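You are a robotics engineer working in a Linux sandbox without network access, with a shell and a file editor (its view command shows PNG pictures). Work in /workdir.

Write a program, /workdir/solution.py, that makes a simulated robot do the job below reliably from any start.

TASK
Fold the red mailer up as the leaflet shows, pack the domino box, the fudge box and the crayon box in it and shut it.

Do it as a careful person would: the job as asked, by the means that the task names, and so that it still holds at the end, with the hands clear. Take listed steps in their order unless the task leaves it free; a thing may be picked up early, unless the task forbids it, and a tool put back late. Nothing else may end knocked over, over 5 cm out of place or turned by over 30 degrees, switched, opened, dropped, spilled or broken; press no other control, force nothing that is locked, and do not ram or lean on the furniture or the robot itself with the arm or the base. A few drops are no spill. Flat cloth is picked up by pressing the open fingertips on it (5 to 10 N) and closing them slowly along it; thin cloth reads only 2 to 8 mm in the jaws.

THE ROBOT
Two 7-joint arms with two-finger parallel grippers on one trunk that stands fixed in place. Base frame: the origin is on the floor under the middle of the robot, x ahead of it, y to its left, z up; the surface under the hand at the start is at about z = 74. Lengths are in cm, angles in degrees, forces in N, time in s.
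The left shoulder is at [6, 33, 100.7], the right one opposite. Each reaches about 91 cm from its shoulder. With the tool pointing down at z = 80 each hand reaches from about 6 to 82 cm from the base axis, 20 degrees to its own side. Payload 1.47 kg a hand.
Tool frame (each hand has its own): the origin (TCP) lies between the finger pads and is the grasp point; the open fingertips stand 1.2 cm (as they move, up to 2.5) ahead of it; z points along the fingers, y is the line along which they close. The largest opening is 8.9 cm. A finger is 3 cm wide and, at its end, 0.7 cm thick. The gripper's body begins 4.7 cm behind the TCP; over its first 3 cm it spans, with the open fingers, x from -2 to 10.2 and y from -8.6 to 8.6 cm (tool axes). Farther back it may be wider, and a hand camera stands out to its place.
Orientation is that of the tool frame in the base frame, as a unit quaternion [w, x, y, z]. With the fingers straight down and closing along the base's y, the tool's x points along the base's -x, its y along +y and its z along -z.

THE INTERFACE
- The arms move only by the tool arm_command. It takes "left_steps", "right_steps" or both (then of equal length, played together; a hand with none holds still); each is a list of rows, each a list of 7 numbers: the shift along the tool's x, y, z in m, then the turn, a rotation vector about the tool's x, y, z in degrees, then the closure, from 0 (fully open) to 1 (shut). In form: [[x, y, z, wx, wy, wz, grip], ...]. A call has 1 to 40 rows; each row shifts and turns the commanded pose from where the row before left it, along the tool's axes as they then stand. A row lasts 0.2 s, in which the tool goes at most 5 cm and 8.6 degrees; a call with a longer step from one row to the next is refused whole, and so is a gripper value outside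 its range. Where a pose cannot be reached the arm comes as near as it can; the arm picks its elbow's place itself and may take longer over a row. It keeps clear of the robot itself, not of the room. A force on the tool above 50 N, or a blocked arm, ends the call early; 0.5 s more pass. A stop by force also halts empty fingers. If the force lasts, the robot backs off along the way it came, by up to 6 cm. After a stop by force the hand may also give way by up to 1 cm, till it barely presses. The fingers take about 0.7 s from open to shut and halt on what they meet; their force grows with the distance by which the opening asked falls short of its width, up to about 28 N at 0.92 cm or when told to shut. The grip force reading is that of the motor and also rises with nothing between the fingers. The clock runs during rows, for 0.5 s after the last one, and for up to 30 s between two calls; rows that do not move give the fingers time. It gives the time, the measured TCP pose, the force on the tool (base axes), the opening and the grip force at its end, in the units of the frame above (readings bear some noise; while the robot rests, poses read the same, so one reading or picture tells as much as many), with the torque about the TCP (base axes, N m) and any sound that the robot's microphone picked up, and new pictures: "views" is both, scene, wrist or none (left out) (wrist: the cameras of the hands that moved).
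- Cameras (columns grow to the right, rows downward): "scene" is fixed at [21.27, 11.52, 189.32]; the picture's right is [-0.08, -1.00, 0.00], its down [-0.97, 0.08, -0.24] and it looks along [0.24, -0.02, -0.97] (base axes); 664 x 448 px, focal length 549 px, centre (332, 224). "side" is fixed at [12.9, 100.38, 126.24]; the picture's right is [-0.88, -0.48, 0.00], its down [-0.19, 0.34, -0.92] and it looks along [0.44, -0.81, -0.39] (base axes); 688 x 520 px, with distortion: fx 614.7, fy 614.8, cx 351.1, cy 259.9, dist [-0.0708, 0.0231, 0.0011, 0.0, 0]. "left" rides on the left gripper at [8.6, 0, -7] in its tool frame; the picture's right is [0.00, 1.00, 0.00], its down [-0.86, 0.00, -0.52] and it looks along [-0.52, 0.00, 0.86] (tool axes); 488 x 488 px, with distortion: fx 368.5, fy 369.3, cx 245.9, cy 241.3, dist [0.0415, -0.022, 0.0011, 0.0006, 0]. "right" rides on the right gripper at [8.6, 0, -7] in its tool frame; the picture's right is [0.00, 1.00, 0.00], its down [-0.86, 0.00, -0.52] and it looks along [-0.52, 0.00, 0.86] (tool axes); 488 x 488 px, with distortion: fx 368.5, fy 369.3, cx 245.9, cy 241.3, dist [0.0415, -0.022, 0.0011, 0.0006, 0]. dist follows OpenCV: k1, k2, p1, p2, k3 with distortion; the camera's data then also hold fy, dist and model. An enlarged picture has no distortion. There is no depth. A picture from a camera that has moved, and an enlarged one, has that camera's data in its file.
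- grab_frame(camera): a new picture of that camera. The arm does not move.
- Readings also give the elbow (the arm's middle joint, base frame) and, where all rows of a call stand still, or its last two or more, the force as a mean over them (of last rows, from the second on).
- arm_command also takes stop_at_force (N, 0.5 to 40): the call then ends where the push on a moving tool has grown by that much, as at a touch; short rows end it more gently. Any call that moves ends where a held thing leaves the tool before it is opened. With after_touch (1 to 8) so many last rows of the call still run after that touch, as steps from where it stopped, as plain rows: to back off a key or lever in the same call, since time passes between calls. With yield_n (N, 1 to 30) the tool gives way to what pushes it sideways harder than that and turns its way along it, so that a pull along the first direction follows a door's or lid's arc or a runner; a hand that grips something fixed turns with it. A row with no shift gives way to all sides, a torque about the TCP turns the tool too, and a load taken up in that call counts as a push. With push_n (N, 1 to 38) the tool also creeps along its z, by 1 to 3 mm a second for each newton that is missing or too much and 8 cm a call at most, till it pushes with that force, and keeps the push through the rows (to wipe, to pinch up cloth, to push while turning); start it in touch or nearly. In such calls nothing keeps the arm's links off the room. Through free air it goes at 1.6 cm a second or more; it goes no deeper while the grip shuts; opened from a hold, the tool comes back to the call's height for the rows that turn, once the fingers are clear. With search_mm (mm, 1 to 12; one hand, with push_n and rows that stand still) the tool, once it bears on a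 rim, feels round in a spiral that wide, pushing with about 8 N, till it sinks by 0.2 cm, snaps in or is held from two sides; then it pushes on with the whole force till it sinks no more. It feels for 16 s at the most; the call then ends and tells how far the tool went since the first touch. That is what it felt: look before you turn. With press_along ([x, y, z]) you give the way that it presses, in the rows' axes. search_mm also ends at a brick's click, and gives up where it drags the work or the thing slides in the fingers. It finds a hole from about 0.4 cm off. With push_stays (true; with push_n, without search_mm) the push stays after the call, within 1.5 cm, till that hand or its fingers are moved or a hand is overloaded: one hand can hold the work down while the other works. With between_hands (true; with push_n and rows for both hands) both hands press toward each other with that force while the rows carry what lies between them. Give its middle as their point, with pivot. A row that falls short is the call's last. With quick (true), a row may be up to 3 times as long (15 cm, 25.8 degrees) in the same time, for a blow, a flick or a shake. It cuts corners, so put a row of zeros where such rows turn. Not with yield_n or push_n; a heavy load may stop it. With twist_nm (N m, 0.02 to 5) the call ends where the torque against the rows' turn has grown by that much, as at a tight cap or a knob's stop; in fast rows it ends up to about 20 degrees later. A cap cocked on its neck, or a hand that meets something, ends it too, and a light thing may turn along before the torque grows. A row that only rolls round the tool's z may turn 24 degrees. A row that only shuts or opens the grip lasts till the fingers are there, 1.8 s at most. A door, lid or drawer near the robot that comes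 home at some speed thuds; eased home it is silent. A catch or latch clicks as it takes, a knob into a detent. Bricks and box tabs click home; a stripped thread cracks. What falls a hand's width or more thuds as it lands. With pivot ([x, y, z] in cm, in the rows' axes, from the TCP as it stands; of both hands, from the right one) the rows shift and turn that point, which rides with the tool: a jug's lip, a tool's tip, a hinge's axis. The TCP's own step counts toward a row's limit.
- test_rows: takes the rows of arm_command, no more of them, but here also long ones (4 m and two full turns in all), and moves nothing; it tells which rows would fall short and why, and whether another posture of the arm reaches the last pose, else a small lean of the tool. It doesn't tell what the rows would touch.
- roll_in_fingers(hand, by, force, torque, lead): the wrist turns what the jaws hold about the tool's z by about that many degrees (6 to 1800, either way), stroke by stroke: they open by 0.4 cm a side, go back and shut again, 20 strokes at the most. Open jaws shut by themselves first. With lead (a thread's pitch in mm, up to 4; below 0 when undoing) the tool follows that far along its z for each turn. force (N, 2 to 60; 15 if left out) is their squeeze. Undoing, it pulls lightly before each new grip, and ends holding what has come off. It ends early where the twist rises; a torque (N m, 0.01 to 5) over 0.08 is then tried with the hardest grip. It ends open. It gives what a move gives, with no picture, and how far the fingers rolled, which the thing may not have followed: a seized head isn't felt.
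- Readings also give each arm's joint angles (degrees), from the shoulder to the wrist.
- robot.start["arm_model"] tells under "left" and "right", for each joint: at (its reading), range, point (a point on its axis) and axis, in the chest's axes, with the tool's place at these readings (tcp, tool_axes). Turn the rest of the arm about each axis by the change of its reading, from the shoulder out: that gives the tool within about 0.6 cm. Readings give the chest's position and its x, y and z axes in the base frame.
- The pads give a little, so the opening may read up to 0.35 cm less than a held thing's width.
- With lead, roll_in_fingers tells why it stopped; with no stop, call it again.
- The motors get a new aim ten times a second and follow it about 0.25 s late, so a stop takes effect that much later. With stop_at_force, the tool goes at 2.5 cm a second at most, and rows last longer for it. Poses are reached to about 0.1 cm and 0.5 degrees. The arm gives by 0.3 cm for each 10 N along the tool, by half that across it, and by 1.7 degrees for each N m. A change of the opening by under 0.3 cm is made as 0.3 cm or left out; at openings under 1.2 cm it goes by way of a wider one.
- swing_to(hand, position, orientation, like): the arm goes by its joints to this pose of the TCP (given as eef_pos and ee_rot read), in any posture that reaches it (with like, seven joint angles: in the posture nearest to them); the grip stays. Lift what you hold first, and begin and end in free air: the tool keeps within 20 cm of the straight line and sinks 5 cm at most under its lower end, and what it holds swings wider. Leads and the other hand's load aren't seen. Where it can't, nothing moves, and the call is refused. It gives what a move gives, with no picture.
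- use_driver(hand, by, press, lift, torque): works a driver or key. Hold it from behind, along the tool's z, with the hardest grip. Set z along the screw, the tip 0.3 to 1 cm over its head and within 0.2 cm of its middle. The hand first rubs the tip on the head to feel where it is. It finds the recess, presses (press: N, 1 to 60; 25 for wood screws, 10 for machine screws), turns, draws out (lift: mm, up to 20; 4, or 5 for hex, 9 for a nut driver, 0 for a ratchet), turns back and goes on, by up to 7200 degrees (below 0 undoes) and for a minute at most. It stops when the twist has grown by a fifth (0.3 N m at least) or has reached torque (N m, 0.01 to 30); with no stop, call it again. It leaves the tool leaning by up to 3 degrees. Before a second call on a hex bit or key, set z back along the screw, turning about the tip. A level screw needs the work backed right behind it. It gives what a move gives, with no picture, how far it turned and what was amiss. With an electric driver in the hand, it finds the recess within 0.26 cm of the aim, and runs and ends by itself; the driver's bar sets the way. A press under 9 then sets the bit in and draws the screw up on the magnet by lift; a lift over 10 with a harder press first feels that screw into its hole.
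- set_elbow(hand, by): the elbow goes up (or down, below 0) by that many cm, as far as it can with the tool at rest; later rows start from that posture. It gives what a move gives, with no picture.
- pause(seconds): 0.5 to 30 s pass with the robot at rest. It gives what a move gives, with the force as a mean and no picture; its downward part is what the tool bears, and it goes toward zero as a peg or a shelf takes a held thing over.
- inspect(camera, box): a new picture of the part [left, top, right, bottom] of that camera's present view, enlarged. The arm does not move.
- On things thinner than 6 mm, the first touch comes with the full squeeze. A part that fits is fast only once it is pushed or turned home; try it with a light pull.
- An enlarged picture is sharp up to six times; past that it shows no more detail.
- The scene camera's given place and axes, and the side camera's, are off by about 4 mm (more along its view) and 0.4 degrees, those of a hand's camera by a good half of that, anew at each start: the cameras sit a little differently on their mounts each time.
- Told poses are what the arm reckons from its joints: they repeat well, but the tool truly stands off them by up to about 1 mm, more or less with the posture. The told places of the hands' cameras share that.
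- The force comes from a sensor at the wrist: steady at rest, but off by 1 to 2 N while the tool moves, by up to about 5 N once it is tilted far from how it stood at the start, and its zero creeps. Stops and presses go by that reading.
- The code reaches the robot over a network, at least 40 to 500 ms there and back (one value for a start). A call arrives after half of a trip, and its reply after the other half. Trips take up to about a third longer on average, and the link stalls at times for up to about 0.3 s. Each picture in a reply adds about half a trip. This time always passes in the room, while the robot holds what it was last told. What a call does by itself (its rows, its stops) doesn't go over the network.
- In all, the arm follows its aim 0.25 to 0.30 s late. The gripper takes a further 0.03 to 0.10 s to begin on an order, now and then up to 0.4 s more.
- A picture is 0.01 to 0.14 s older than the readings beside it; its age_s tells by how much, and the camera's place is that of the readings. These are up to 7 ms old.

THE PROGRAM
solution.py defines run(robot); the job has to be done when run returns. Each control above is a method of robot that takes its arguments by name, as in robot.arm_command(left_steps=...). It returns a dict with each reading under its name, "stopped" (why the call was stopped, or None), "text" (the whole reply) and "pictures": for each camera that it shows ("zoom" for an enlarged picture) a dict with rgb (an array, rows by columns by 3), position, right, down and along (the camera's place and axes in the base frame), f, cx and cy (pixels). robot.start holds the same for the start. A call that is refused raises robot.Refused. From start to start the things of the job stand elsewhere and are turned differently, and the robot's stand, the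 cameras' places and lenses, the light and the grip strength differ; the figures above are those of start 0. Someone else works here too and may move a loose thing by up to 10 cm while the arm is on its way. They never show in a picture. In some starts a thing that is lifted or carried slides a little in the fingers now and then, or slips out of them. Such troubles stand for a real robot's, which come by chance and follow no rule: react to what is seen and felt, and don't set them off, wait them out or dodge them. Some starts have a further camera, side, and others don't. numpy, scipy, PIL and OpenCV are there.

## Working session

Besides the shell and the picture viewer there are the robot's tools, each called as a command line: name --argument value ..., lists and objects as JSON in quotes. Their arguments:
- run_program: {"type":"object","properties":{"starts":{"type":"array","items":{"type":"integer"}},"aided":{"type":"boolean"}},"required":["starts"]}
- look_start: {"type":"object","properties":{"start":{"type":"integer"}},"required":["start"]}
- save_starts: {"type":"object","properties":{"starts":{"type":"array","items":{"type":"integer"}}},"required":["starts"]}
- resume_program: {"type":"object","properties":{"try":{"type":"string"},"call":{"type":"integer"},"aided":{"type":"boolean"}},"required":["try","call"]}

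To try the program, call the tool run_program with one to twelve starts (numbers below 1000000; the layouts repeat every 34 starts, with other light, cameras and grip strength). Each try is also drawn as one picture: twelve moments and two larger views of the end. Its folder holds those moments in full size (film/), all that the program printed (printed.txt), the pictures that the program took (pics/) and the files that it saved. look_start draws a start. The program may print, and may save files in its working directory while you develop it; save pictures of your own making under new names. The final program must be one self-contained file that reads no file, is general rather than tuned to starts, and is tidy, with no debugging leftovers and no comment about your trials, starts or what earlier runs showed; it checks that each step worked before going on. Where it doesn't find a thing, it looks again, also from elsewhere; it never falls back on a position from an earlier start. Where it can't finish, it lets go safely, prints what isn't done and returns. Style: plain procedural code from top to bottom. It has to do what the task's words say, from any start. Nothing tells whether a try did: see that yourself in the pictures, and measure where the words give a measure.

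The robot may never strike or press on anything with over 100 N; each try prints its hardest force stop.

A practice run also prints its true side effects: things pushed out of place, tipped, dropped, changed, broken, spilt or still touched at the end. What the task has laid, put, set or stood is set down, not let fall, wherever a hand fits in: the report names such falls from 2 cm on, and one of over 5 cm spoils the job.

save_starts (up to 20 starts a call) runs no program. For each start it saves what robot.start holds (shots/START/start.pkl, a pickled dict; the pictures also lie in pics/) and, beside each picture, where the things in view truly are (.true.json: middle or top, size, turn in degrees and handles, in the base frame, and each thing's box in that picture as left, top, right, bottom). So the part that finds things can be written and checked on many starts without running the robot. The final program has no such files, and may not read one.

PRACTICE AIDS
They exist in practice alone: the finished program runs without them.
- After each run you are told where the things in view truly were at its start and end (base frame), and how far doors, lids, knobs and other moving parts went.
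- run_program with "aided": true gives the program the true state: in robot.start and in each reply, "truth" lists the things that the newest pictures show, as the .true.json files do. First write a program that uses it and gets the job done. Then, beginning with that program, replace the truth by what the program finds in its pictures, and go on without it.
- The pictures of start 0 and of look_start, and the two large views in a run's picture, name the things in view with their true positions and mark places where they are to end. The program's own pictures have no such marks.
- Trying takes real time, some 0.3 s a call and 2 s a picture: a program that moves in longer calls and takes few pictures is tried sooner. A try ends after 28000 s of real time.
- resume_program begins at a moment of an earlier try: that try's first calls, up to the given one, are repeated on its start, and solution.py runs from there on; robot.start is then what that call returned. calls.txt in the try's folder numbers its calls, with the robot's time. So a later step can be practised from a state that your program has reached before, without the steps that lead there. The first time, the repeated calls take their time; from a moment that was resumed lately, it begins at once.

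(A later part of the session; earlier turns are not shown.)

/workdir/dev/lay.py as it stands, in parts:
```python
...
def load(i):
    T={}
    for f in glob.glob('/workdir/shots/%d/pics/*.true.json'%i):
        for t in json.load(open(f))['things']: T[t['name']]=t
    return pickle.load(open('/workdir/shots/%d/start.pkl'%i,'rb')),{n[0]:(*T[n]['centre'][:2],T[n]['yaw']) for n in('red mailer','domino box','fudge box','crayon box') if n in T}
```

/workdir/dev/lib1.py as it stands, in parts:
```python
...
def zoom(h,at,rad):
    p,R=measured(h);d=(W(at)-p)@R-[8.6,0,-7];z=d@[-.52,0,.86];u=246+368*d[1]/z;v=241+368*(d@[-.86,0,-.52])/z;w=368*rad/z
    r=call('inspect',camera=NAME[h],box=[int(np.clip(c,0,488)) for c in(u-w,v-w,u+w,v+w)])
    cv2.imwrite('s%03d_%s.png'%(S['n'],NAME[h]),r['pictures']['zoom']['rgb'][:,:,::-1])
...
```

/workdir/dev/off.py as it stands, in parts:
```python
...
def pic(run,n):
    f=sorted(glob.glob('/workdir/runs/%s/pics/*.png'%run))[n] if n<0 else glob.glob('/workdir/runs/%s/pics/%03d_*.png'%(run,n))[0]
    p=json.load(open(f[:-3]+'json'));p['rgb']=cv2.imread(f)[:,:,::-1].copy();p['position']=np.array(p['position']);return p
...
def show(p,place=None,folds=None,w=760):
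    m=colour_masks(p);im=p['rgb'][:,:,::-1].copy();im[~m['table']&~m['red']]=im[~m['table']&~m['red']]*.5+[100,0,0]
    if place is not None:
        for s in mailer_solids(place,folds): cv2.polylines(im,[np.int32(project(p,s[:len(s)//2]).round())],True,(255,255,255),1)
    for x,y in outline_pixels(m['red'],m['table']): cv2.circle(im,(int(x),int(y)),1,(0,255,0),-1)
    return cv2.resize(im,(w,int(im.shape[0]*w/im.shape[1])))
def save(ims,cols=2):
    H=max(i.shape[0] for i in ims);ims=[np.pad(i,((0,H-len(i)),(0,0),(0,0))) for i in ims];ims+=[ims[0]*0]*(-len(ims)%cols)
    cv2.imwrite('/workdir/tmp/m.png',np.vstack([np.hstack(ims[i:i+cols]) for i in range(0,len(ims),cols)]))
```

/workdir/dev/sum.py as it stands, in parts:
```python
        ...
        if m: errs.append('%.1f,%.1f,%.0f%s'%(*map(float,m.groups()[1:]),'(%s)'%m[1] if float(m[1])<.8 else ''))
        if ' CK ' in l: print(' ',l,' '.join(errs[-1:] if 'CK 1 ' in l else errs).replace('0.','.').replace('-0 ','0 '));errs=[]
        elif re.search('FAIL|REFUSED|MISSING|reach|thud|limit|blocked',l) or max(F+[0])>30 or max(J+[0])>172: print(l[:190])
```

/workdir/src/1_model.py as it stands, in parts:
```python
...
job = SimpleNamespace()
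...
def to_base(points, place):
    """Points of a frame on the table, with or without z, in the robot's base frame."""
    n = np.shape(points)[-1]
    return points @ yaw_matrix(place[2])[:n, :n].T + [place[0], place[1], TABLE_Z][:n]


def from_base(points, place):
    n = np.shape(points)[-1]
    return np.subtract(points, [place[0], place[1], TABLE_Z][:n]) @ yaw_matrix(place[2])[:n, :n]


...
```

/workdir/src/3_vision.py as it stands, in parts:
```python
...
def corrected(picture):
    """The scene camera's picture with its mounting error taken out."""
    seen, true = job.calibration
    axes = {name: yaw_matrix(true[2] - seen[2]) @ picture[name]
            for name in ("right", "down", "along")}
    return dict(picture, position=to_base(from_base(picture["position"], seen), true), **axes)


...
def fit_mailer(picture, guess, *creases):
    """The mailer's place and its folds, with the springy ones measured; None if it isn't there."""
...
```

run_program --starts '[1,17,26,27,5,13]' --aided true

```text
start 1: the program ran to its end; ended at 696 s after 325 calls; force stops 0; side effects: none; picture: runs/055_start1/film.png
truly, at the start (base frame, cm): red mailer middle [38.3, 5.7, 74.1], turned -86.0 degrees; domino box middle [58.8, -34.5, 74.8], turned 57.0 degrees; red mailer inside top [38.7, 5.7, 74.3], turned -86.0 degrees; fudge box middle [52.0, 35.5, 74.8], turned -50.0 degrees; crayon box middle [57.6, -18.3, 74.8], turned 158.0 degrees; red mailer left back ear middle [46.2, 16.5, 74.1], turned to 0.0 degrees (shut 90.0, open 0.0); red mailer left outer wall middle [37.5, 17.6, 74.1], turned to -0.0 degrees (shut 90.0, open 0.0); red mailer left wall top middle [37.2, 21.6, 74.1], turned to 0.0 degrees (shut 90.0, open 0.0); red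 mailer left inner wall middle [36.9, 25.5, 74.1], turned to 0.0 degrees (shut 90.0, open 0.0); red mailer back wall middle [47.1, 6.3, 74.1], turned to -0.0 degrees (shut 90.0, open 0.0); red mailer right inner wall middle [39.7, -14.2, 74.1], turned to 0.0 degrees (shut 90.0, open 0.0); red mailer left lid wing middle [54.9, 16.7, 74.1], turned to 0.0 degrees (shut 90.0, open 0.0); red mailer right wall top middle [39.5, -10.3, 74.1], turned to 0.0 degrees (shut 90.0, open 0.0); red mailer left front ear middle [29.0, 15.3, 74.1], turned to -0.0 degrees (shut 90.0, open 0.0); red mailer right outer wall middle [39.2, -6.3, 74.1], turned to -0.0 degrees (shut 90.0, open 0.0); red mailer lid middle [55.7, 6.9, 74.1], turned to -0.0 degrees (shut 90.0, open 0.0)
truly, at the end (base frame, cm): red mailer middle [49.4, 0.1, 74.1], turned -91.0 degrees; domino box middle [49.6, 0.2, 75.1], turned 89.0 degrees; red mailer inside top [49.8, 0.1, 74.3], turned -91.0 degrees; fudge box middle [49.5, 0.1, 76.7], turned -91.0 degrees; crayon box middle [49.5, 0.2, 78.3], turned -91.0 degrees
truly, parts that move: red mailer left back ear turns from 90 (shut) to 0 (open) degrees: 0 at the start, -1.1 to 172 on the way, 89.5 at the end; red mailer left outer wall turns from 90 (shut) to 0 (open) degrees: -0 at the start, -0 to 90.4 on the way, 89.6 at the end; red mailer left wall top turns from 90 (shut) to 0 (open) degrees: 0 at the start, 0 to 98.9 on the way, 91 at the end; red mailer left inner wall turns from 90 (shut) to 0 (open) degrees: 0 at the start, 0 to 110 on the way, 88.4 at the end; red mailer back wall turns from 90 (shut) to 0 (open) degrees: -0 at the start, -0 to 91.7 on the way, 90.9 at the end; red mailer right inner wall turns from 90 (shut) to 0 (open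) degrees: 0 at the start, -0.1 to 109.9 on the way, 87.6 at the end; red mailer left lid wing turns from 90 (shut) to 0 (open) degrees: 0 at the start, 0 to 172 on the way, 92.1 at the end; red mailer right wall top turns from 90 (shut) to 0 (open) degrees: 0 at the start, 0 to 99.2 on the way, 91.9 at the end
The mailer is folded, packed and shut.

start 17: the program ran to its end; ended at 523 s after 223 calls; force stops 0; side effects: none; picture: runs/055_start17/film.png
truly, at the start (base frame, cm): red mailer middle [44.8, 6.5, 74.1], turned 143.0 degrees; domino box middle [49.3, -34.3, 74.8], turned 4.0 degrees; red mailer inside top [44.5, 6.1, 74.3], turned 143.0 degrees; fudge box middle [64.6, 32.4, 74.8], turned -178.0 degrees; crayon box middle [70.6, -18.6, 74.8], turned -96.0 degrees; red mailer left lid wing middle [42.3, -13.4, 74.1], turned to 0.0 degrees (shut 90.0, open 0.0); red mailer right front ear middle [41.7, 19.5, 74.1], turned to -0.0 degrees (shut 90.0, open 0.0); red mailer front wall middle [50.0, 13.5, 74.1], turned to -0.0 degrees (shut 90.0, open 0.0); red mailer right outer wall middle [35.1, 13.6, 74.1], turned to -0.0 degrees (shut 90.0, open 0.0); red mailer left back ear middle [47.8, -6.6, 74.1], turned to 0.0 degrees (shut 90.0, open 0.0); red mailer right wall top middle [31.9, 16.0, 74.1], turned to -0.0 degrees (shut 90.0, open 0.0); red mailer lid middle [34.3, -7.5, 74.1], turned to -0.0 degrees (shut 90.0, open 0.0); red mailer tuck flap middle [29.4, -14.2, 74.1], turned to -0.0 degrees (shut 90.0, open 0.0); red mailer right inner wall middle [28.8, 18.3, 74.1], turned to -0.0 degrees (shut 90.0, open 0.0); red mailer back wall middle [39.5, -0.6, 74.1], turned to -0.0 degrees (shut 90.0, open 0.0);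 red mailer right back ear middle [31.4, 5.7, 74.1], turned to 0.0 degrees (shut 90.0, open 0.0)
truly, at the end (base frame, cm): red mailer middle [47.6, 0.6, 74.1], turned -89.0 degrees; domino box middle [49.3, -34.3, 74.8], turned 4.0 degrees; red mailer inside top [48.0, 0.6, 74.3], turned -89.0 degrees; fudge box middle [50.0, 40.2, 74.8], turned 90.0 degrees; crayon box middle [50.0, -45.0, 74.8], turned -180.0 degrees
truly, parts that move: red mailer left lid wing turns from 90 (shut) to 0 (open) degrees: 0 at the start, 0 to 0.1 on the way, 0 at the end; red mailer right front ear turns from 90 (shut) to 0 (open) degrees: -0 at the start, -0.4 to 172 on the way, 89.5 at the end; red mailer front wall turns from 90 (shut) to 0 (open) degrees: -0 at the start, -0 to 89.4 on the way, 89.4 at the end; red mailer right outer wall turns from 90 (shut) to 0 (open) degrees: -0 at the start, -0.1 to 90.3 on the way, 89.6 at the end; red mailer left back ear turns from 90 (shut) to 0 (open) degrees: 0 at the start, -0.9 to 172 on the way, 89.4 at the end; red mailer right wall top turns from 90 (shut) to 0 (open) degrees: -0 at the start, -0 to 99.3 on the way, 93.8 at the end; red mailer lid turns from 90 (shut) to 0 (open) degrees: -0 at the start, -2.5 to 10 on the way, -1 at the end; red mailer tuck flap turns from 90 (shut) to 0 (open) degrees: -0 at the start, -0 to 1.8 on the way, 1.1 at the end
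Trouble while folding the lid's wings: the mailer isn't as it should be.
Not done: folding the lid's wings, folding the tuck flap, packing the domino box, packing the fudge box, packing the crayon box, shutting the lid

start 26: the program ran to its end; ended at 800 s after 362 calls; force stops 0; side effects: none; picture: runs/055_start26/film.png
truly, at the start (base frame, cm): red mailer middle [54.4, -9.6, 74.1], turned 23.0 degrees; domino box middle [54.4, -29.4, 74.8], turned -156.0 degrees; red mailer inside top [54.3, -9.3, 74.3], turned 23.0 degrees; fudge box middle [66.8, 45.6, 74.8], turned -49.0 degrees; crayon box middle [82.5, -10.1, 74.8], turned 14.0 degrees; red mailer left front ear middle [48.4, -21.6, 74.1], turned to -0.0 degrees (shut 90.0, open 0.0); red mailer front wall middle [57.9, -17.7, 74.1], turned to -0.0 degrees (shut 90.0, open 0.0); red mailer left outer wall middle [43.4, -14.3, 74.1], turned to -0.0 degrees (shut 90.0, open 0.0); red mailer left wall top middle [39.7, -15.9, 74.1], turned to -0.0 degrees (shut 90.0, open 0.0); red mailer tuck flap middle [44.4, 14.0, 74.1], turned to -0.0 degrees (shut 90.0, open 0.0); red mailer left inner wall middle [36.1, -17.4, 74.1], turned to -0.0 degrees (shut 90.0, open 0.0); red mailer right front ear middle [67.3, -13.6, 74.1], turned to -0.0 degrees (shut 90.0, open 0.0); red mailer lid middle [47.6, 6.4, 74.1], turned to -0.0 degrees (shut 90.0, open 0.0); red mailer left back ear middle [41.6, -5.7, 74.1], turned to 0.0 degrees (shut 90.0, open 0.0); red mailer back wall middle [51.0, -1.5, 74.1], turned to -0.0 degrees (shut 90.0, open 0.0); red mailer left lid wing middle [38.6, 2.5, 74.1], turned to 0.0 degrees (shut 90.0, open 0.0)
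truly, at the end (base frame, cm): red mailer middle [47.6, -0.4, 74.1], turned -89.0 degrees; domino box middle [47.7, 0.2, 75.1], turned -90.0 degrees; red mailer inside top [48.0, -0.4, 74.3], turned -89.0 degrees; fudge box middle [47.7, -0.1, 76.7], turned -90.0 degrees; crayon box middle [48.3, -0.3, 78.3], turned 91.0 degrees
truly, parts that move: red mailer left front ear turns from 90 (shut) to 0 (open) degrees: -0 at the start, -0.4 to 172 on the way, 89.5 at the end; red mailer front wall turns from 90 (shut) to 0 (open) degrees: -0 at the start, -0 to 90.8 on the way, 89.4 at the end; red mailer left outer wall turns from 90 (shut) to 0 (open) degrees: -0 at the start, -0 to 90.4 on the way, 89.6 at the end; red mailer left wall top turns from 90 (shut) to 0 (open) degrees: -0 at the start, -0 to 99.2 on the way, 91.2 at the end; red mailer tuck flap turns from 90 (shut) to 0 (open) degrees: -0 at the start, -1.6 to 126.2 on the way, 90.2 at the end; red mailer left inner wall turns from 90 (shut) to 0 (open) degrees: -0 at the start, -0 to 111 on the way, 88.2 at the end; red mailer right front ear turns from 90 (shut) to 0 (open) degrees: -0 at the start, -0.4 to 172 on the way, 89.5 at the end; red mailer lid turns from 90 (shut) to 0 (open) degrees: -0 at the start, -80.1 to 89.5 on the way, 89.5 at the end
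The mailer is folded, packed and shut.

start 27: the program ran to its end; ended at 402 s after 163 calls; force stops 0; side effects: none; picture: runs/055_start27/film.png
truly, at the start (base frame, cm): red mailer middle [55.9, 8.4, 74.1], turned -88.0 degrees; domino box middle [54.0, -32.3, 74.8], turned -5.0 degrees; red mailer inside top [56.3, 8.4, 74.3], turned -88.0 degrees; fudge box middle [66.6, 36.1, 74.8], turned -144.0 degrees; crayon box middle [71.4, -13.2, 74.8], turned -159.0 degrees; red mailer left front ear middle [46.9, 18.4, 74.1], turned to -0.0 degrees (shut 90.0, open 0.0); red mailer left wall top middle [55.4, 24.4, 74.1], turned to 0.0 degrees (shut 90.0, open 0.0); red mailer left outer wall middle [55.5, 20.4, 74.1], turned to -0.0 degrees (shut 90.0, open 0.0); red mailer front wall middle [47.1, 8.1, 74.1], turned to 0.0 degrees (shut 90.0, open 0.0); red mailer left inner wall middle [55.3, 28.3, 74.1], turned to 0.0 degrees (shut 90.0, open 0.0); red mailer right inner wall middle [56.4, -11.5, 74.1], turned to 0.0 degrees (shut 90.0, open 0.0); red mailer right front ear middle [47.5, -2.1, 74.1], turned to -0.0 degrees (shut 90.0, open 0.0); red mailer right wall top middle [56.3, -7.6, 74.1], turned to 0.0 degrees (shut 90.0, open 0.0); red mailer right outer wall middle [56.2, -3.6, 74.1], turned to -0.0 degrees (shut 90.0, open 0.0); red mailer left back ear middle [64.2, 18.9, 74.1], turned to 0.0 degrees (shut 90.0, open 0.0); red mailer back wall middle [64.7, 8.6, 74.1], turned to -0.0 degrees (shut 90.0, open 0.0)
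truly, at the end (base frame, cm): red mailer middle [47.3, 2.7, 74.1], turned -90.0 degrees; domino box middle [50.0, -40.1, 74.8], turned 90.0 degrees; red mailer inside top [47.7, 2.7, 74.3], turned -90.0 degrees; fudge box middle [66.6, 36.1, 74.8], turned -144.0 degrees; crayon box middle [60.5, -40.1, 74.8], turned -90.0 degrees
truly, parts that move: red mailer left front ear turns from 90 (shut) to 0 (open) degrees: -0 at the start, -0.4 to -0 on the way, -0.3 at the end; red mailer left wall top turns from 90 (shut) to 0 (open) degrees: 0 at the start, 0 to 0 on the way, 0 at the end; red mailer left outer wall turns from 90 (shut) to 0 (open) degrees: -0 at the start, -0 to 0.5 on the way, 0.2 at the end; red mailer front wall turns from 90 (shut) to 0 (open) degrees: 0 at the start, 0 to 92.8 on the way, 67.3 at the end; red mailer left inner wall turns from 90 (shut) to 0 (open) degrees: 0 at the start, 0 to 0 on the way, -0 at the end; red mailer right inner wall turns from 90 (shut) to 0 (open) degrees: 0 at the start, -0.1 to 0.2 on the way, 0.1 at the end; red mailer right front ear turns from 90 (shut) to 0 (open) degrees: -0 at the start, -0.4 to 172 on the way, 87 at the end; red mailer right wall top turns from 90 (shut) to 0 (open) degrees: 0 at the start, -0.1 to 1.9 on the way, 1 at the end
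Trouble while folding the ears in: the back wall doesn't stay upright.
Not done: folding the ears in, closing the left wall, closing the right wall, folding the lid's wings, folding the tuck flap, packing the domino box, packing the fudge box, packing the crayon box, shutting the lid

start 5: the program ran to its end; ended at 829 s after 357 calls; force stops 0; side effects: none; picture: runs/055_start5/film.png
truly, at the start (base frame, cm): red mailer middle [56.4, 5.5, 74.1], turned 51.0 degrees; domino box middle [48.5, -27.9, 74.8], turned 165.0 degrees; red mailer inside top [56.1, 5.8, 74.3], turned 51.0 degrees; fudge box middle [49.1, 39.0, 74.8], turned 65.0 degrees; crayon box middle [78.4, -15.6, 74.8], turned -7.0 degrees; red mailer left inner wall middle [44.0, -10.0, 74.1], turned to 0.0 degrees (shut 90.0, open 0.0); red mailer left wall top middle [46.5, -7.0, 74.1], turned to 0.0 degrees (shut 90.0, open 0.0); red mailer left outer wall middle [49.0, -3.9, 74.1], turned to -0.0 degrees (shut 90.0, open 0.0); red mailer lid middle [42.8, 16.4, 74.1], turned to -0.0 degrees (shut 90.0, open 0.0); red mailer left front ear middle [56.8, -7.9, 74.1], turned to -0.0 degrees (shut 90.0, open 0.0); red mailer tuck flap middle [36.3, 21.5, 74.1], turned to -0.0 degrees (shut 90.0, open 0.0); red mailer right lid wing middle [49.0, 24.1, 74.1], turned to 0.0 degrees (shut 90.0, open 0.0); red mailer back wall middle [49.5, 11.0, 74.1], turned to -0.0 degrees (shut 90.0, open 0.0); red mailer left back ear middle [43.3, 2.9, 74.1], turned to 0.0 degrees (shut 90.0, open 0.0); red mailer left lid wing middle [36.7, 8.6, 74.1], turned to 0.0 degrees (shut 90.0, open 0.0); red mailer right back ear middle [56.1, 18.9, 74.1], turned to 0.0 degrees (shut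 90.0, open 0.0)
truly, at the end (base frame, cm): red mailer middle [48.1, -0.3, 74.1], turned -91.0 degrees; domino box middle [48.2, -0.1, 75.1], turned -91.0 degrees; red mailer inside top [48.5, -0.3, 74.3], turned -91.0 degrees; fudge box middle [48.0, -0.4, 76.7], turned -91.0 degrees; crayon box middle [48.1, -0.2, 78.3], turned 89.0 degrees
truly, parts that move: red mailer left inner wall turns from 90 (shut) to 0 (open) degrees: 0 at the start, 0 to 104.7 on the way, 88.7 at the end; red mailer left wall top turns from 90 (shut) to 0 (open) degrees: 0 at the start, 0 to 99.1 on the way, 90.7 at the end; red mailer left outer wall turns from 90 (shut) to 0 (open) degrees: -0 at the start, -0 to 90.3 on the way, 89.6 at the end; red mailer lid turns from 90 (shut) to 0 (open) degrees: -0 at the start, -79.9 to 90.9 on the way, 90.9 at the end; red mailer left front ear turns from 90 (shut) to 0 (open) degrees: -0 at the start, -0.3 to 172 on the way, 89.5 at the end; red mailer tuck flap turns from 90 (shut) to 0 (open) degrees: -0 at the start, -0.6 to 114.8 on the way, 88.8 at the end; red mailer right lid wing turns from 90 (shut) to 0 (open) degrees: 0 at the start, 0 to 172 on the way, 94.3 at the end; red mailer back wall turns from 90 (shut) to 0 (open) degrees: -0 at the start, -0 to 91 on the way, 91 at the end
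The mailer is folded, packed and shut.

start 13: the program ran to its end; ended at 260 s after 136 calls; force stops 3, the hardest at 58 N; side effects: none; picture: runs/055_start13/film.png
truly, at the start (base frame, cm): red mailer middle [56.1, 0.1, 74.1], turned -109.0 degrees; domino box middle [55.6, -29.8, 74.8], turned -137.0 degrees; red mailer inside top [56.5, 0.0, 74.3], turned -109.0 degrees; fudge box middle [79.4, 24.9, 74.8], turned 32.0 degrees; crayon box middle [80.9, -35.3, 74.8], turned 108.0 degrees; red mailer right inner wall middle [49.5, -18.6, 74.1], turned to 0.0 degrees (shut 90.0, open 0.0); red mailer right wall top middle [50.8, -14.9, 74.1], turned to 0.0 degrees (shut 90.0, open 0.0); red mailer right outer wall middle [52.1, -11.2, 74.1], turned to -0.0 degrees (shut 90.0, open 0.0); red mailer left front ear middle [51.3, 12.7, 74.1], turned to -0.0 degrees (shut 90.0, open 0.0); red mailer right back ear middle [60.9, -12.4, 74.1], turned to 0.0 degrees (shut 90.0, open 0.0); red mailer front wall middle [47.8, 3.0, 74.1], turned to -0.0 degrees (shut 90.0, open 0.0); red mailer right front ear middle [44.5, -6.7, 74.1], turned to -0.0 degrees (shut 90.0, open 0.0); red mailer left outer wall middle [60.0, 11.5, 74.1], turned to -0.0 degrees (shut 90.0, open 0.0); red mailer left wall top middle [61.4, 15.2, 74.1], turned to 0.0 degrees (shut 90.0, open 0.0); red mailer right lid wing middle [69.2, -14.9, 74.1], turned to 0.0 degrees (shut 90.0, open 0.0); red mailer left inner wall middle [62.6, 18.9, 74.1], turned to 0.0 degrees (shut 90.0, open 0.0)
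truly, at the end (base frame, cm): red mailer middle [48.8, -0.8, 74.2], turned -87.0 degrees; domino box middle [52.0, -40.0, 74.8], turned -90.0 degrees; red mailer inside top [49.2, -0.7, 74.3], turned -87.0 degrees; fudge box middle [51.3, 40.0, 74.8], turned 0.0 degrees; crayon box middle [80.9, -35.3, 74.8], turned 108.0 degrees
truly, parts that move: red mailer right inner wall turns from 90 (shut) to 0 (open) degrees: 0 at the start, 0 to 0 on the way, 0 at the end; red mailer right wall top turns from 90 (shut) to 0 (open) degrees: 0 at the start, 0 to 0.8 on the way, 0.8 at the end; red mailer right outer wall turns from 90 (shut) to 0 (open) degrees: -0 at the start, -0.1 to -0 on the way, 0 at the end; red mailer left front ear turns from 90 (shut) to 0 (open) degrees: -0 at the start, -0.6 to -0 on the way, -0.4 at the end; red mailer right back ear turns from 90 (shut) to 0 (open) degrees: 0 at the start, -0.1 to 0 on the way, 0 at the end; red mailer front wall turns from 90 (shut) to 0 (open) degrees: -0 at the start, -1.1 to 2.3 on the way, 1.2 at the end; red mailer right front ear turns from 90 (shut) to 0 (open) degrees: -0 at the start, -3.7 to -0 on the way, -1.5 at the end; red mailer left outer wall turns from 90 (shut) to 0 (open) degrees: -0 at the start, -0 to -0 on the way, -0 at the end
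Trouble while laying the blank ready: stopped in row 5 (left hand): the force on the tool passed its limit at 58 N (the readings are from after the stop); the commanded pose is now the measured one.
Trouble while laying the blank ready: stopped in row 3 (right hand): the force on the tool passed its limit at 55 N (the readings are from after the stop); the commanded pose is now the measured one.
Trouble while laying the blank ready: stopped in row 3 (right hand): the force on the tool passed its limit at 55 N (the readings are from after the stop); the commanded pose is now the measured one.
Not done: laying the blank ready, raising the front wall, raising the back wall, folding the ears in, closing the left wall, closing the right wall, folding the lid's wings, folding the tuck flap, packing the domino box, packing the fudge box, packing the crayon box, shutting the lid
```

```bash
cd /workdir && python3 dev/sum.py 55
```

```text
## 055_start1 The mailer is folded, packed and shut. 
  79 CK 1 t 146.3 -.0,.1,0
  87 CK 2 t 164.4 .0,.1,-0
  108 CK 3 t 233.9 -.1,.2,0 .0,.1,-0
  145 CK 4 t 332.5 -.1,.1,0 -.1,.1,0 -.2,.1,-0
  164 CK 5 t 371.6 -.2,.1,0
  193 CK 6 t 421.7 .1,.2,0
  218 CK 7 t 484.9 .1,.3,0 .1,.3,0 .1,.3,0 -.1,.4,0 -.1,.4,0
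  233 CK 8 t 515.1 -.0,.3,-0
  266 CK 9 t 572.0 .0,.3,0 .0,.3,0 .0,.3,0
  283 CK 10 t 604.5 -.1,.2,0 -.1,.2,-0
  300 CK 11 t 635.5 -.0,.2,0 -.0,.2,-0
  320 CK 12 t 687.9 -.0,.2,0 -.0,.2,0 -.1,-.2,0 -.1,-.2,0 -.1,-.2,0 -.1,-.2,0 -.1,-.2,0
## 055_start13 Trouble while laying the blank ready: stopped in row 5 (left hand): the force on the tool 
58 FAIL stopped in row 5 (left hand): the force on the tool passed its limit at 58 N (the readings are from after the stop); the commanded pose is now the measured one
58 slide_blank:871 |l[9.78, -10.73, 0.3] g5.0 F[1 -3 3] |r[10.63, 5.85, 0.43] g4.9 F[0 0 0] M[0.6 -3.7] 1 stopped in row 5 (left hand): the force on the tool passed its limit at 58 N (the re
91 slide_blank:871 |l[10.44, 6.91, 0.35] g5.0 F[0 0 0] |r[10.49, -9.05, 0.33] g5.1 F[6 -35 19] M[0.4 -3.] 3 F2
92 FAIL stopped in row 3 (right hand): the force on the tool passed its limit at 55 N (the readings are from after the stop); the commanded pose is now the measured one
92 slide_blank:871 |l[10.35, 6.05, 0.33] g5.0 F[1 0 1] |r[10.63, -10.49, 0.39] g5.0 F[1 -3 4] M[0.5 -4.4] 3 stopped in row 3 (right hand): the force on the tool passed its limit at 55 N (the
126 slide_blank:871 |l[10.39, 6.98, 0.36] g5.0 F[0 0 0] |r[10.62, -9.04, 0.27] g5.2 F[6 -35 18] M[0.5 -3.1] 3 F2 rfe-4
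127 FAIL stopped in row 3 (right hand): the force on the tool passed its limit at 55 N (the readings are from after the stop); the commanded pose is now the measured one
127 slide_blank:871 |l[10.33, 5.95, 0.33] g5.0 F[0 0 0] |r[10.71, -10.55, 0.29] g5.0 F[1 -5 6] M[0.6 -4.5] 3 stopped in row 3 (right hand): the force on the tool passed its limit at 55 N (th
## 055_start17 Trouble while folding the lid's wings: the mailer isn't as it should be. Not done: folding
  83 CK 1 t 185.9 -.1,.1,0
  91 CK 2 t 203.9 -.1,.1,0
  112 CK 3 t 274.0 -.2,.0,0 -.2,.1,0
  148 CK 4 t 378.0 -.2,.1,0 -.2,.1,0 -.0,.0,0
  169 CK 5 t 421.5 -.1,.1,0
  203 CK 6 t 482.0 .0,.1,-0
216 FAIL the mailer isn't as it should be
## 055_start26 The mailer is folded, packed and shut. 
  107 CK 1 t 221.2 -.1,-.1,-0
  115 CK 2 t 237.0 -.1,-.1,-0
  136 CK 3 t 303.7 -.1,.0,0 -.1,-.0,-0
  172 CK 4 t 400.2 -.2,-.0,0 -.1,.0,0 -.1,.0,-0
173 close_left_s:1086 |l[38. -2. 18.] g0.0 F[0 0 0] J[-52 -25 32 144 39 56 -175]
  191 CK 5 t 438.3 -.1,.1,0
  222 CK 6 t 490.1 .0,.1,0
  247 CK 7 t 551.1 .0,.3,0 -.4,-.1,0 -.4,-.1,0 -.4,-.1,0 -.3,-.2,0
  262 CK 8 t 582.8 -.3,.1,0(.75) -.1,-.3,0 -.3,.2,0(.70) -.3,.2,-0(.48) -.3,.2,0(.70)
  278 CK 9 t 619.8 -.3,.2,0(.75) -.3,-.4,-0(.75) -.3,.2,0(.75) -.1,.2,0 -.3,.2,0(.74) -.3,.1,0(.68) -.3,.1,0(.72) -.3,.1,0(.68) -.3,.1,0(.72) -.3,.1,0(.68)
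  316 CK 10 t 693.7 -.0,.6,0(.46) -.0,.6,0(.46) -.0,.6,0(.73) -.0,.0,0(.66) -.0,.6,0(.73) -.4,.5,-0(.73) -.4,.5,-0(.73) -.4,.5,-0(.74) -.4,.5,0(.72) -.4,.5,0(.74) -.4,.5,-4(.55) -.4,.5,-4(.55) -.4,.5,-4(.55) -.4,.5,-4(.55) -.4,.5,-4(.55) -.1,.3,4(.68) -.1,.3,4(.59) -.1,.3,4(.68) -.1,.3,4(.68) -.1,.3,4(.66) -.4,.4,0(.71) -.3,.4,-0(.73) -.2,.5,0 -.4,.4,-0(.71) -.3,.5,0(.73) -.0,.6,0(.72) -.0,.6,0(.45) -.0,.6,0(.73) -.0,.6,0(.72) -.0,.6,0(.72) -.4,.5,0(.71) -.4,.5,0(.71) -.3,.5,-0(.74) -.4,.5,0(.71) -.3,.5,0(.74) -.4,.3,-4(.55) -.4,.2,-4(.57) -.4,.3,-4(.55) -.4,.4,-4(.56) -.4,.3,-4(.57) -.1,.3,4(.69) -.1,.3,4(.66) -.1,.3,4(.69) -.1,.3,4(.69) -.1,.3,4(.66) -.4,.5,0(.71) -.4,.5,0(.72) -.3,.5,-0(.73) -.4,.5,0(.71) -.3,.5,0(.74) -.0,.5,0(.72) -.0,.6,0(.72) -.2,.4,0 -.0,.6,0(.72) -.0,.6,0(.72)
  337 CK 11 t 736.7 .0,.6,-0(.72) .0,.5,-0(.72) -.3,.5,-1(.72) .0,.5,-0(.72) .0,.4,-0(.73) .0,.5,0(.74) .0,.5,0(.74) .0,.5,0(.74) .0,.4,0(.75) .0,.5,0(.74) -.3,.9,-5(.49) -.4,-.1,-5(.47) -.4,-.1,-5(.47) -.3,.9,-5(.49) -.3,.9,-5(.46) -.1,.4,3(.68) -.1,.4,3(.68) -.1,.4,3(.68) -.1,.4,3(.66) -.1,.4,3(.68) .0,.4,-0(.71) .0,.4,-0(.72) .0,.4,-0(.72) .0,.4,-0(.71) -.2,.4,0 .1,.7,-0(.70) .1,.7,-0(.70) -.0,.6,-0(.51) .1,.7,-0(.70) .1,.7,-0(.70)
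  357 CK 12 t 792.9 .0,.6,-0(.71) -.1,.5,0 -.3,.7,-0(.70) .0,.6,-0(.71) .0,.6,-0(.71) .0,.7,-0(.72) .0,.7,-0(.72) .0,.7,-0(.72) .0,.7,-0(.72) .0,.7,-0(.72) .4,-.2,-0
## 055_start27 Trouble while folding the ears in: the back wall doesn't stay upright. Not done: folding t
  100 CK 1 t 220.2 .1,.1,0
  108 CK 2 t 238.1 .1,.1,0
  128 CK 3 t 310.0 .1,.1,0 .2,.2,-0
139 fold_ears:980 |r[6.2 5.5 2.8] g0.0 F[30 4 20] M[-4.6 -0.6] 12 F93 B96 rbe27 rT2
156 FAIL the back wall doesn't stay upright
## 055_start5 The mailer is folded, packed and shut. 
  122 CK 1 t 267.0 .1,-.0,0
  130 CK 2 t 283.9 -.0,-.0,-0
  151 CK 3 t 355.0 -.0,-.0,0 .1,.0,-0
  187 CK 4 t 458.5 .1,.0,0 .1,.0,0 .1,.0,0
  208 CK 5 t 502.1 .1,.0,-1
  242 CK 6 t 561.6 .1,.1,-0
  267 CK 7 t 626.8 .2,.1,0 .1,.0,0 -.0,-.1,-0
  282 CK 8 t 657.9 .1,.1,0
  298 CK 9 t 691.3 .1,.1,0 .1,.1,0
  315 CK 10 t 728.4 .1,-.0,0 .1,-.0,0 .1,-.0,0 .1,-.0,0 .1,-.0,0 .1,-.0,0
  332 CK 11 t 764.6 .1,.0,0 .1,.0,0 .1,.0,0 .1,.0,-0(.77) .1,.0,0 .1,.0,-0(.77)
  352 CK 12 t 821.1 .1,.0,0 .1,.0,0 .1,.0,0 .1,.0,0(.73) .1,.0,0 .1,.0,0 .0,-.2,0
```

```bash
cd /workdir && sed -i "s/' '.join(errs\[-1:\] if 'CK 1 ' in l else errs)/' '.join(errs[-1:] if 'CK 1 ' in l else errs[:4]+['..%d'%len(errs)]*(len(errs)>4))/" dev/sum.py; python3 dev/sum.py 55.13 44-58 | cut -c1-150; python3 dev/sum.py 55.27 126-141
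```

```text
## 055_start13 Trouble while laying the blank ready: stopped in row 5 (left hand): the force on the tool 
46 fit [56.1 0.3 -109.2] len139 sh0.98 err[-0.15, -0.08] -0.2
46 fit [81. -35.2 108.2] len24 sh1.00
46 fit [51.2 39.9 1.2] len26 sh0.67
46 fit [52.1 -40. 89.1] len32 sh0.98
46 boxes c[81. -35.2 108.2]err[0.1 0.1 0.2] f[51.2 39.9 1.2]err[-0.1 -0.1 1.2] d[52.1 -40. 89.1]err[0.1 -0. -0.9]
46 route edge 44.8 [56.1 0.3 -109.2 48.3 0.1 -109.2 48. -1.5 -90. 54.8 0. -90.] work [53. 0. -90.]
47 slide_blank:860 |l[11.6 -8.2 6.4] g4.9 F[0 0 0]
48 slide_blank:860 |r[11.5 8.1 6.3] g4.9 F[0 0 0]
49 fit [56.1 0.3 -109.2] len86 sh0.97 err[-0.15, -0.08] 0.1
50 slide_blank:863 |l[11.6 -8.2 1.1] g4.9 F[0 0 0] |r[11.6 8.1 1.1] g4.9 F[0 0 0]
51 slide_blank:865 |l[11.62, -8.21, 0.36] g4.9 F[0 0 0] |r[11.57, 8.15, 0.32] g4.9 F[0 0 0]
52 fit [56.1 0.3 -109.2] len91 sh0.97 err[-0.15, -0.08] 0.1
53 slide_blank:868 |l[10.36, -7.01, 0.33] g4.9 F[0 0 0] |r[10.39, 6.95, 0.32] g4.9 F[0 0 0]
54 slide_blank:871 |l[10.45, -6.93, 0.34] g4.9 F[1 0 0] |r[10.38, 7.01, 0.41] g5.0 F[0 0 0] M[0. 0.5] -1
55 slide_blank:871 |l[10.4, -6.91, 0.32] g4.9 F[1 0 0] |r[10.38, 7.01, 0.36] g5.0 F[0 0 0] M[0. 0.4] -1
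56 slide_blank:871 |l[10.39, -6.84, 0.3] g4.9 F[1 0 0] |r[10.36, 7.0, 0.35] g5.0 F[0 0 0] M[-0. 0.5] -1
57 slide_blank:871 |l[10.31, -8.38, 0.21] g5.0 F[0 -24 10] |r[10.38, 6.86, 0.32] g4.9 F[0 0 0] M[0.1 -1.6] 0
58 FAIL stopped in row 5 (left hand): the force on the tool passed its limit at 58 N (the readings are from after the stop); the commanded pose is now
58 slide_blank:871 |l[9.78, -10.73, 0.3] g5.0 F[1 -3 3] |r[10.63, 5.85, 0.43] g4.9 F[0 0 0] M[0.6 -3.7] 1 stopped in row 5 (left hand): the force on t
## 055_start27 Trouble while folding the ears in: the back wall doesn't stay upright. Not done: folding t
126 raise_back:959 |l[3.5 20.8 12.8] g0.0 F[0 0 0] M[-0.2 -0.1] -0 B66 L1
127 raise_back:960 |l[20.1 -0.1 18.] g6.0 F[0 0 0] M[-0.2 -0.1] -0
128 fit [47.4 0.5 -90.3 66.8 66.7] len116 sh0.98 err[0.17, 0.16] -0.3
128 CK 3 t 310.0
128 ===== stand_walls
129 stand_walls:989 |l[2.3 -6.7 5.] g6.0 F[0 0 1] M[-0.2 -0.2] -0
130 stand_walls:990 |l[2.3 -5.4 5.] g1.6 F[0 0 0] M[-0.2 -0.2] -0 F83
131 pinch:334 |l[2.3 -5.5 5.] g0.3 F[0 1 0] M[-0.2 -0.2] -0 F88
132 pinch:335 |l[2.3 -5.5 4.9] g0.3 F[1 -1 8] M[-0.2 -0.2] -0
133 stand_walls:992 |r[15.1 -0. 8.] g0.0 F[1 -1 0] M[-0.2 -0.2] -0
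134 fit [47.4 0.5 -90.3 66.6] len102 sh0.99 err[0.16, 0.17] 0.0
135 fold_ears:971 |r[12.9 -7.8 4.] g0.0 F[1 -1 0] M[-0.2 -0.1] -0
136 fold_ears:972 |r[5.6 -3.6 4.1] g0.0 F[1 2 1] M[-0.2 0.] 0 B64 rfe172
137 fold_ears:973 |r[12.1 -2.1 4.] g0.0 F[1 -1 0] M[-0.2 0.] 0 rfe91
138 fold_ears:979 |r[17.1 8.7 3.9] g0.0 F[1 -1 -1] M[-0.2 0.] 0
139 fold_ears:980 |r[6.2 5.5 2.8] g0.0 F[30 4 20] M[-4.6 -0.6] 12 F93 B96 rbe27 rT2
140 fold_ears:981 |r[13.2 2. 4.] g0.0 F[1 -1 0] M[-2.1 -0.2] 0 t2 F86 B65 rbe57
141 fold_ears:982 |r[20.2 0. 10.] g0.0 F[1 -1 0] M[-2. -0.2] -0 t2
```

View /workdir/runs/055_start13/film.png

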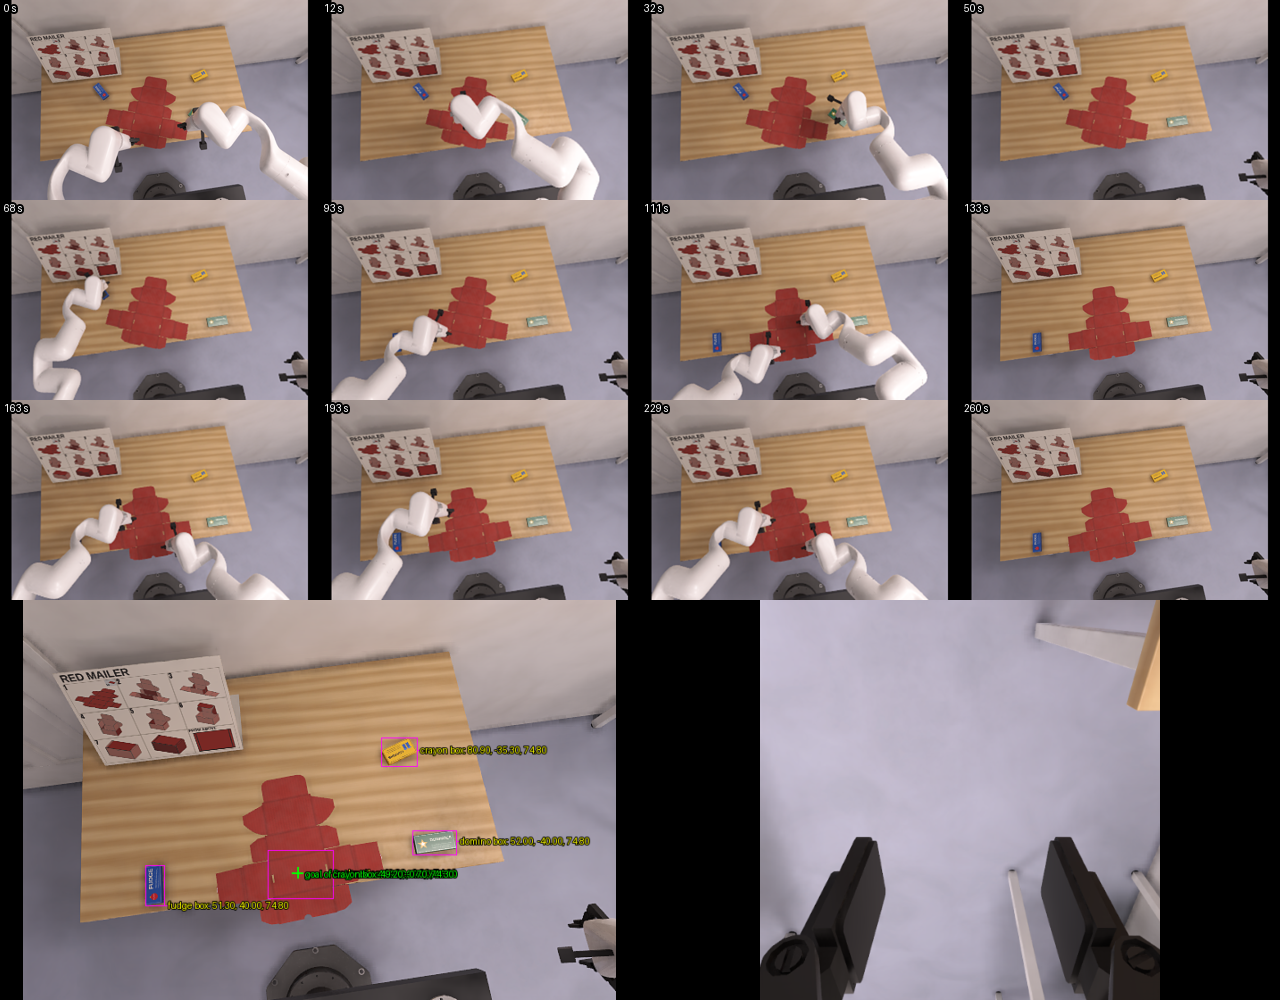

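```bash
cd /workdir && python3 dev/sum.py 55.17 203-216 | grep fit; ls runs/055_start17/pics | tail -4; python3 dev/sum.py 55.26 300-304| grep fit | head -3; ls runs/055_start26/pics | grep png | tail -22 | tr '\n' ' '; python3 - <<'EOF'
exec(open('/workdir/dev/off.py').read())
a=pic('055_start17',-1);b=pic('055_start26',-2)
save([cv2.resize(a['rgb'][:,:,::-1],(620,int(620*a['rgb'].shape[0]/a['rgb'].shape[1]))),show(a,w=620),cv2.resize(b['rgb'][:,:,::-1],(620,int(620*b['rgb'].shape[0]/b['rgb'].shape[1]))),show(b,w=620)])
EOF
```

```text
205 fit [47.9 0.5 -89. 88.7] len40 sh0.95 err[0.09, 0.22] -0.0
215 fit [47.9 1. -88.9 90.7] len32 sh0.59 err[-0.35, 0.26] 0.4
215 fit [47.9 1. -89. 86.6] len28 sh0.52 err[-0.36, 0.3] 0.3
215 fit [47.9 1. -88.9 90.7] len32 sh0.59 err[-0.35, 0.26] 0.4
216 fit [47.9 1. -88.9 90.9] len32 sh0.59 err[-0.36, 0.26] 0.4
216 fit [47.9 1. -89. 86.6] len28 sh0.52 err[-0.37, 0.3] 0.3
216 fit [47.9 1. -88.9 90.9] len32 sh0.59 err[-0.36, 0.26] 0.4
255_zoom.json
255_zoom.png
256_zoom.json
256_zoom.png
300 fit [47.8 0.2 -89.6 -41.1 53.4] len45 sh0.72 err[-0.01, 0.62] 0.4
300 fit [47.8 0.2 -89.7 -46. 50.2] len28 sh0.45 err[-0.0, 0.59] 0.3
300 fit [47.8 0.2 -89.5 -39.1 85.3] len45 sh0.73 err[-0.02, 0.61] 0.5
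331_zoom.png 333_left.png 343_scene.png 344_zoom.png 345_zoom.png 346_zoom.png 347_zoom.png 348_zoom.png 350_left.png 356_zoom.png 365_scene.png 366_zoom.png 367_zoom.png 368_zoom.png 369_zoom.png 370_zoom.png 372_right.png 378_zoom.png 387_scene.png 388_zoom.png 389_zoom.png 404_right.png 
```

View /workdir/tmp/m.png

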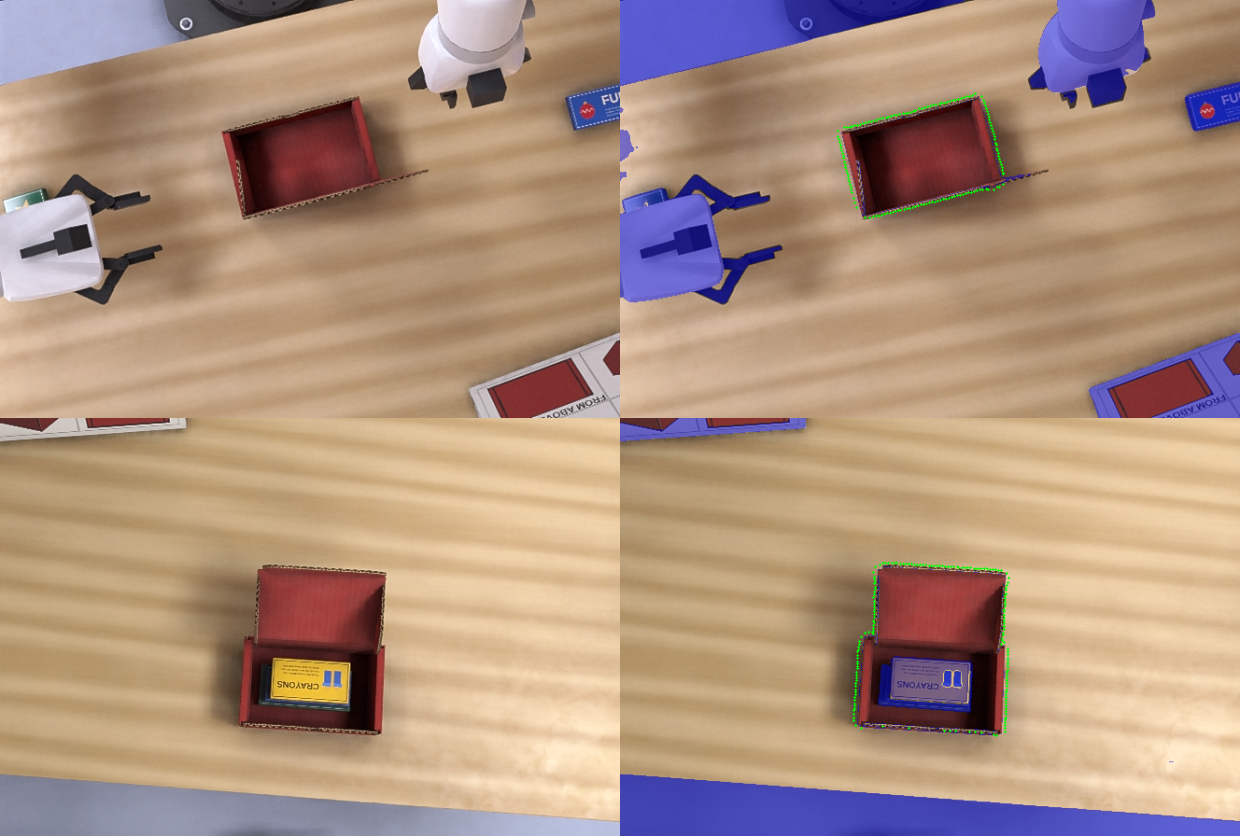

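```bash
cd /workdir
grep -n "inspect" runs/055_start17/calls.txt | head -3 | cut -c1-160; cat > dev/fset.py <<'EOF'
# builds tmp/fset.pkl: (run, stage, png, true place, folds, springy, creases)
exec(open('/workdir/dev/off.py').read())
import os
out=[]
for d in sorted(glob.glob('/workdir/runs/0[4-9]*')):
    if int(d.split('/')[-1][:3])<49 or not os.path.exists(d+'/ck_2.pkl') or not os.path.exists(d+'/ck_1.pkl'): continue
    calls=[int(re.match(r'\D*(\d+)',l)[1]) for l in open(d+'/calls.txt') if 'inspect' in l]
    png=dict(zip(calls,sorted(glob.glob(d+'/pics/*zoom.png'))))
    stage,k,last=1,0,None
    for l in open(d+'/log.txt'):
        n=int(l.split()[0])
        if ' CK ' in l: stage+=1;k=0
        m=re.search(r'fit \[(.*?)\].*err\[(.*), (.*)\] (.*)',l)
        if not m or n==last or n not in png: continue
        last=n;k+=1
        v=np.array(m[1].split(),float);yaw=v[2]-float(m[4]);true=np.r_[to_base(-np.array([float(m[2]),float(m[3])]),(v[0],v[1],yaw)),yaw]
        F,S,C={}, {}, ()
        if stage>1: j=pickle.load(open(d+'/ck_%d.pkl'%(8 if stage==8 else stage-1),'rb'))[0];F,S=dict(j['folds']),j['springy']
        if stage==2: F['front']=60
        elif stage==4 and k==1: F['front']=88
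        elif stage in(5,6): C=(('left outer','right outer')[stage-5],);F[C[0]]=18
        elif stage==7 and k<3: F['right wing']=90*(k>1)
        elif stage in(8,10,12) and k==1 or stage==9 and k==2: pass
        else: continue
        out.append((d[14:],stage+k/10,png[n],true,F,S,C))
pickle.dump(out,open('/workdir/tmp/fset.pkl','wb'));print(len(out),sorted({o[0] for o in out}))
EOF
cat > dev/ftest.py <<'EOF'
exec(open('/workdir/dev/off.py').read())
import time,collections
from multiprocessing import Pool
cv2.setNumThreads(1)
if len(sys.argv)>1: exec(open(sys.argv[1]).read())
S=pickle.load(open('/workdir/tmp/fset.pkl','rb'))
def one(run):
    out=[]
    for r,st,f,true,F,Sp,C in S:
        if r!=run: continue
        p=json.load(open(f[:-3]+'json'));p['rgb']=cv2.imread(f)[:,:,::-1].copy();p['position']=np.array(p['position'])
        job.folds,job.springy=F,Sp
        if st==2.1: job.calibration=fit_mailer(p,true).place,true;continue
        s=fit_mailer(corrected(p),true+[.3,-.3,1],*C)
        out.append((run,st,*(np.r_[from_base(s.place[:2],true),s.place[2]-true[2],s.share] if s else [9,9,9,0])))
    return out
t=time.time()
R=sum(Pool(2).map(one,sorted({s[0] for s in S})),[])
for st in sorted({r[1] for r in R}):
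    a=np.array([r[2:] for r in R if r[1]==st]);g=a[a[:,3]>0]
    print(st,len(a),'none',len(a)-len(g),'mean',g.mean(0),'max',np.abs(g[:,:3]).max(0),'minshare %.2f'%g[:,3].min())
for r in sorted(R,key=lambda r:-max(abs(r[2]),abs(r[3])))[:5]: print(r[0],r[1],np.array(r[2:]))
print('%.0f s'%(time.time()-t))
EOF
export OMP_NUM_THREADS=1 OPENBLAS_NUM_THREADS=1; python3 dev/fset.py && python3 dev/ftest.py
```

```text
4:4 6.6 s inspect
10:10 22.2 s inspect
14:14 25.5 s inspect
116 ['049_start18', '049_start21', '049_start24', '049_start29', '050_start1', '050_start17', '050_start18', '050_start24', '050_start26', '055_start1', '055_start17', '055_start26', '055_start27', '055_start5']multiprocessing.pool.RemoteTraceback: 
"""
Traceback (most recent call last):
  File "/workdir/dev/ftest.py", line 13, in one
    if st==2.1: job.calibration=fit_mailer(p,true).place,true;continue
                                ~~~~~~~~~~^^^^^^^^
  File "<string>", line 161, in fit_mailer
TypeError: 'list' object is not a mapping
"""

The above exception was the direct cause of the following exception:

Traceback (most recent call last):
  File "/workdir/dev/ftest.py", line 18, in <module>
    R=sum(Pool(2).map(one,sorted({s[0] for s in S})),[])
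          ~~~~~~~~~~~^^^^^^^^^^^^^^^^^^^^^^^^^^^^^^^
TypeError: 'list' object is not a mapping
```

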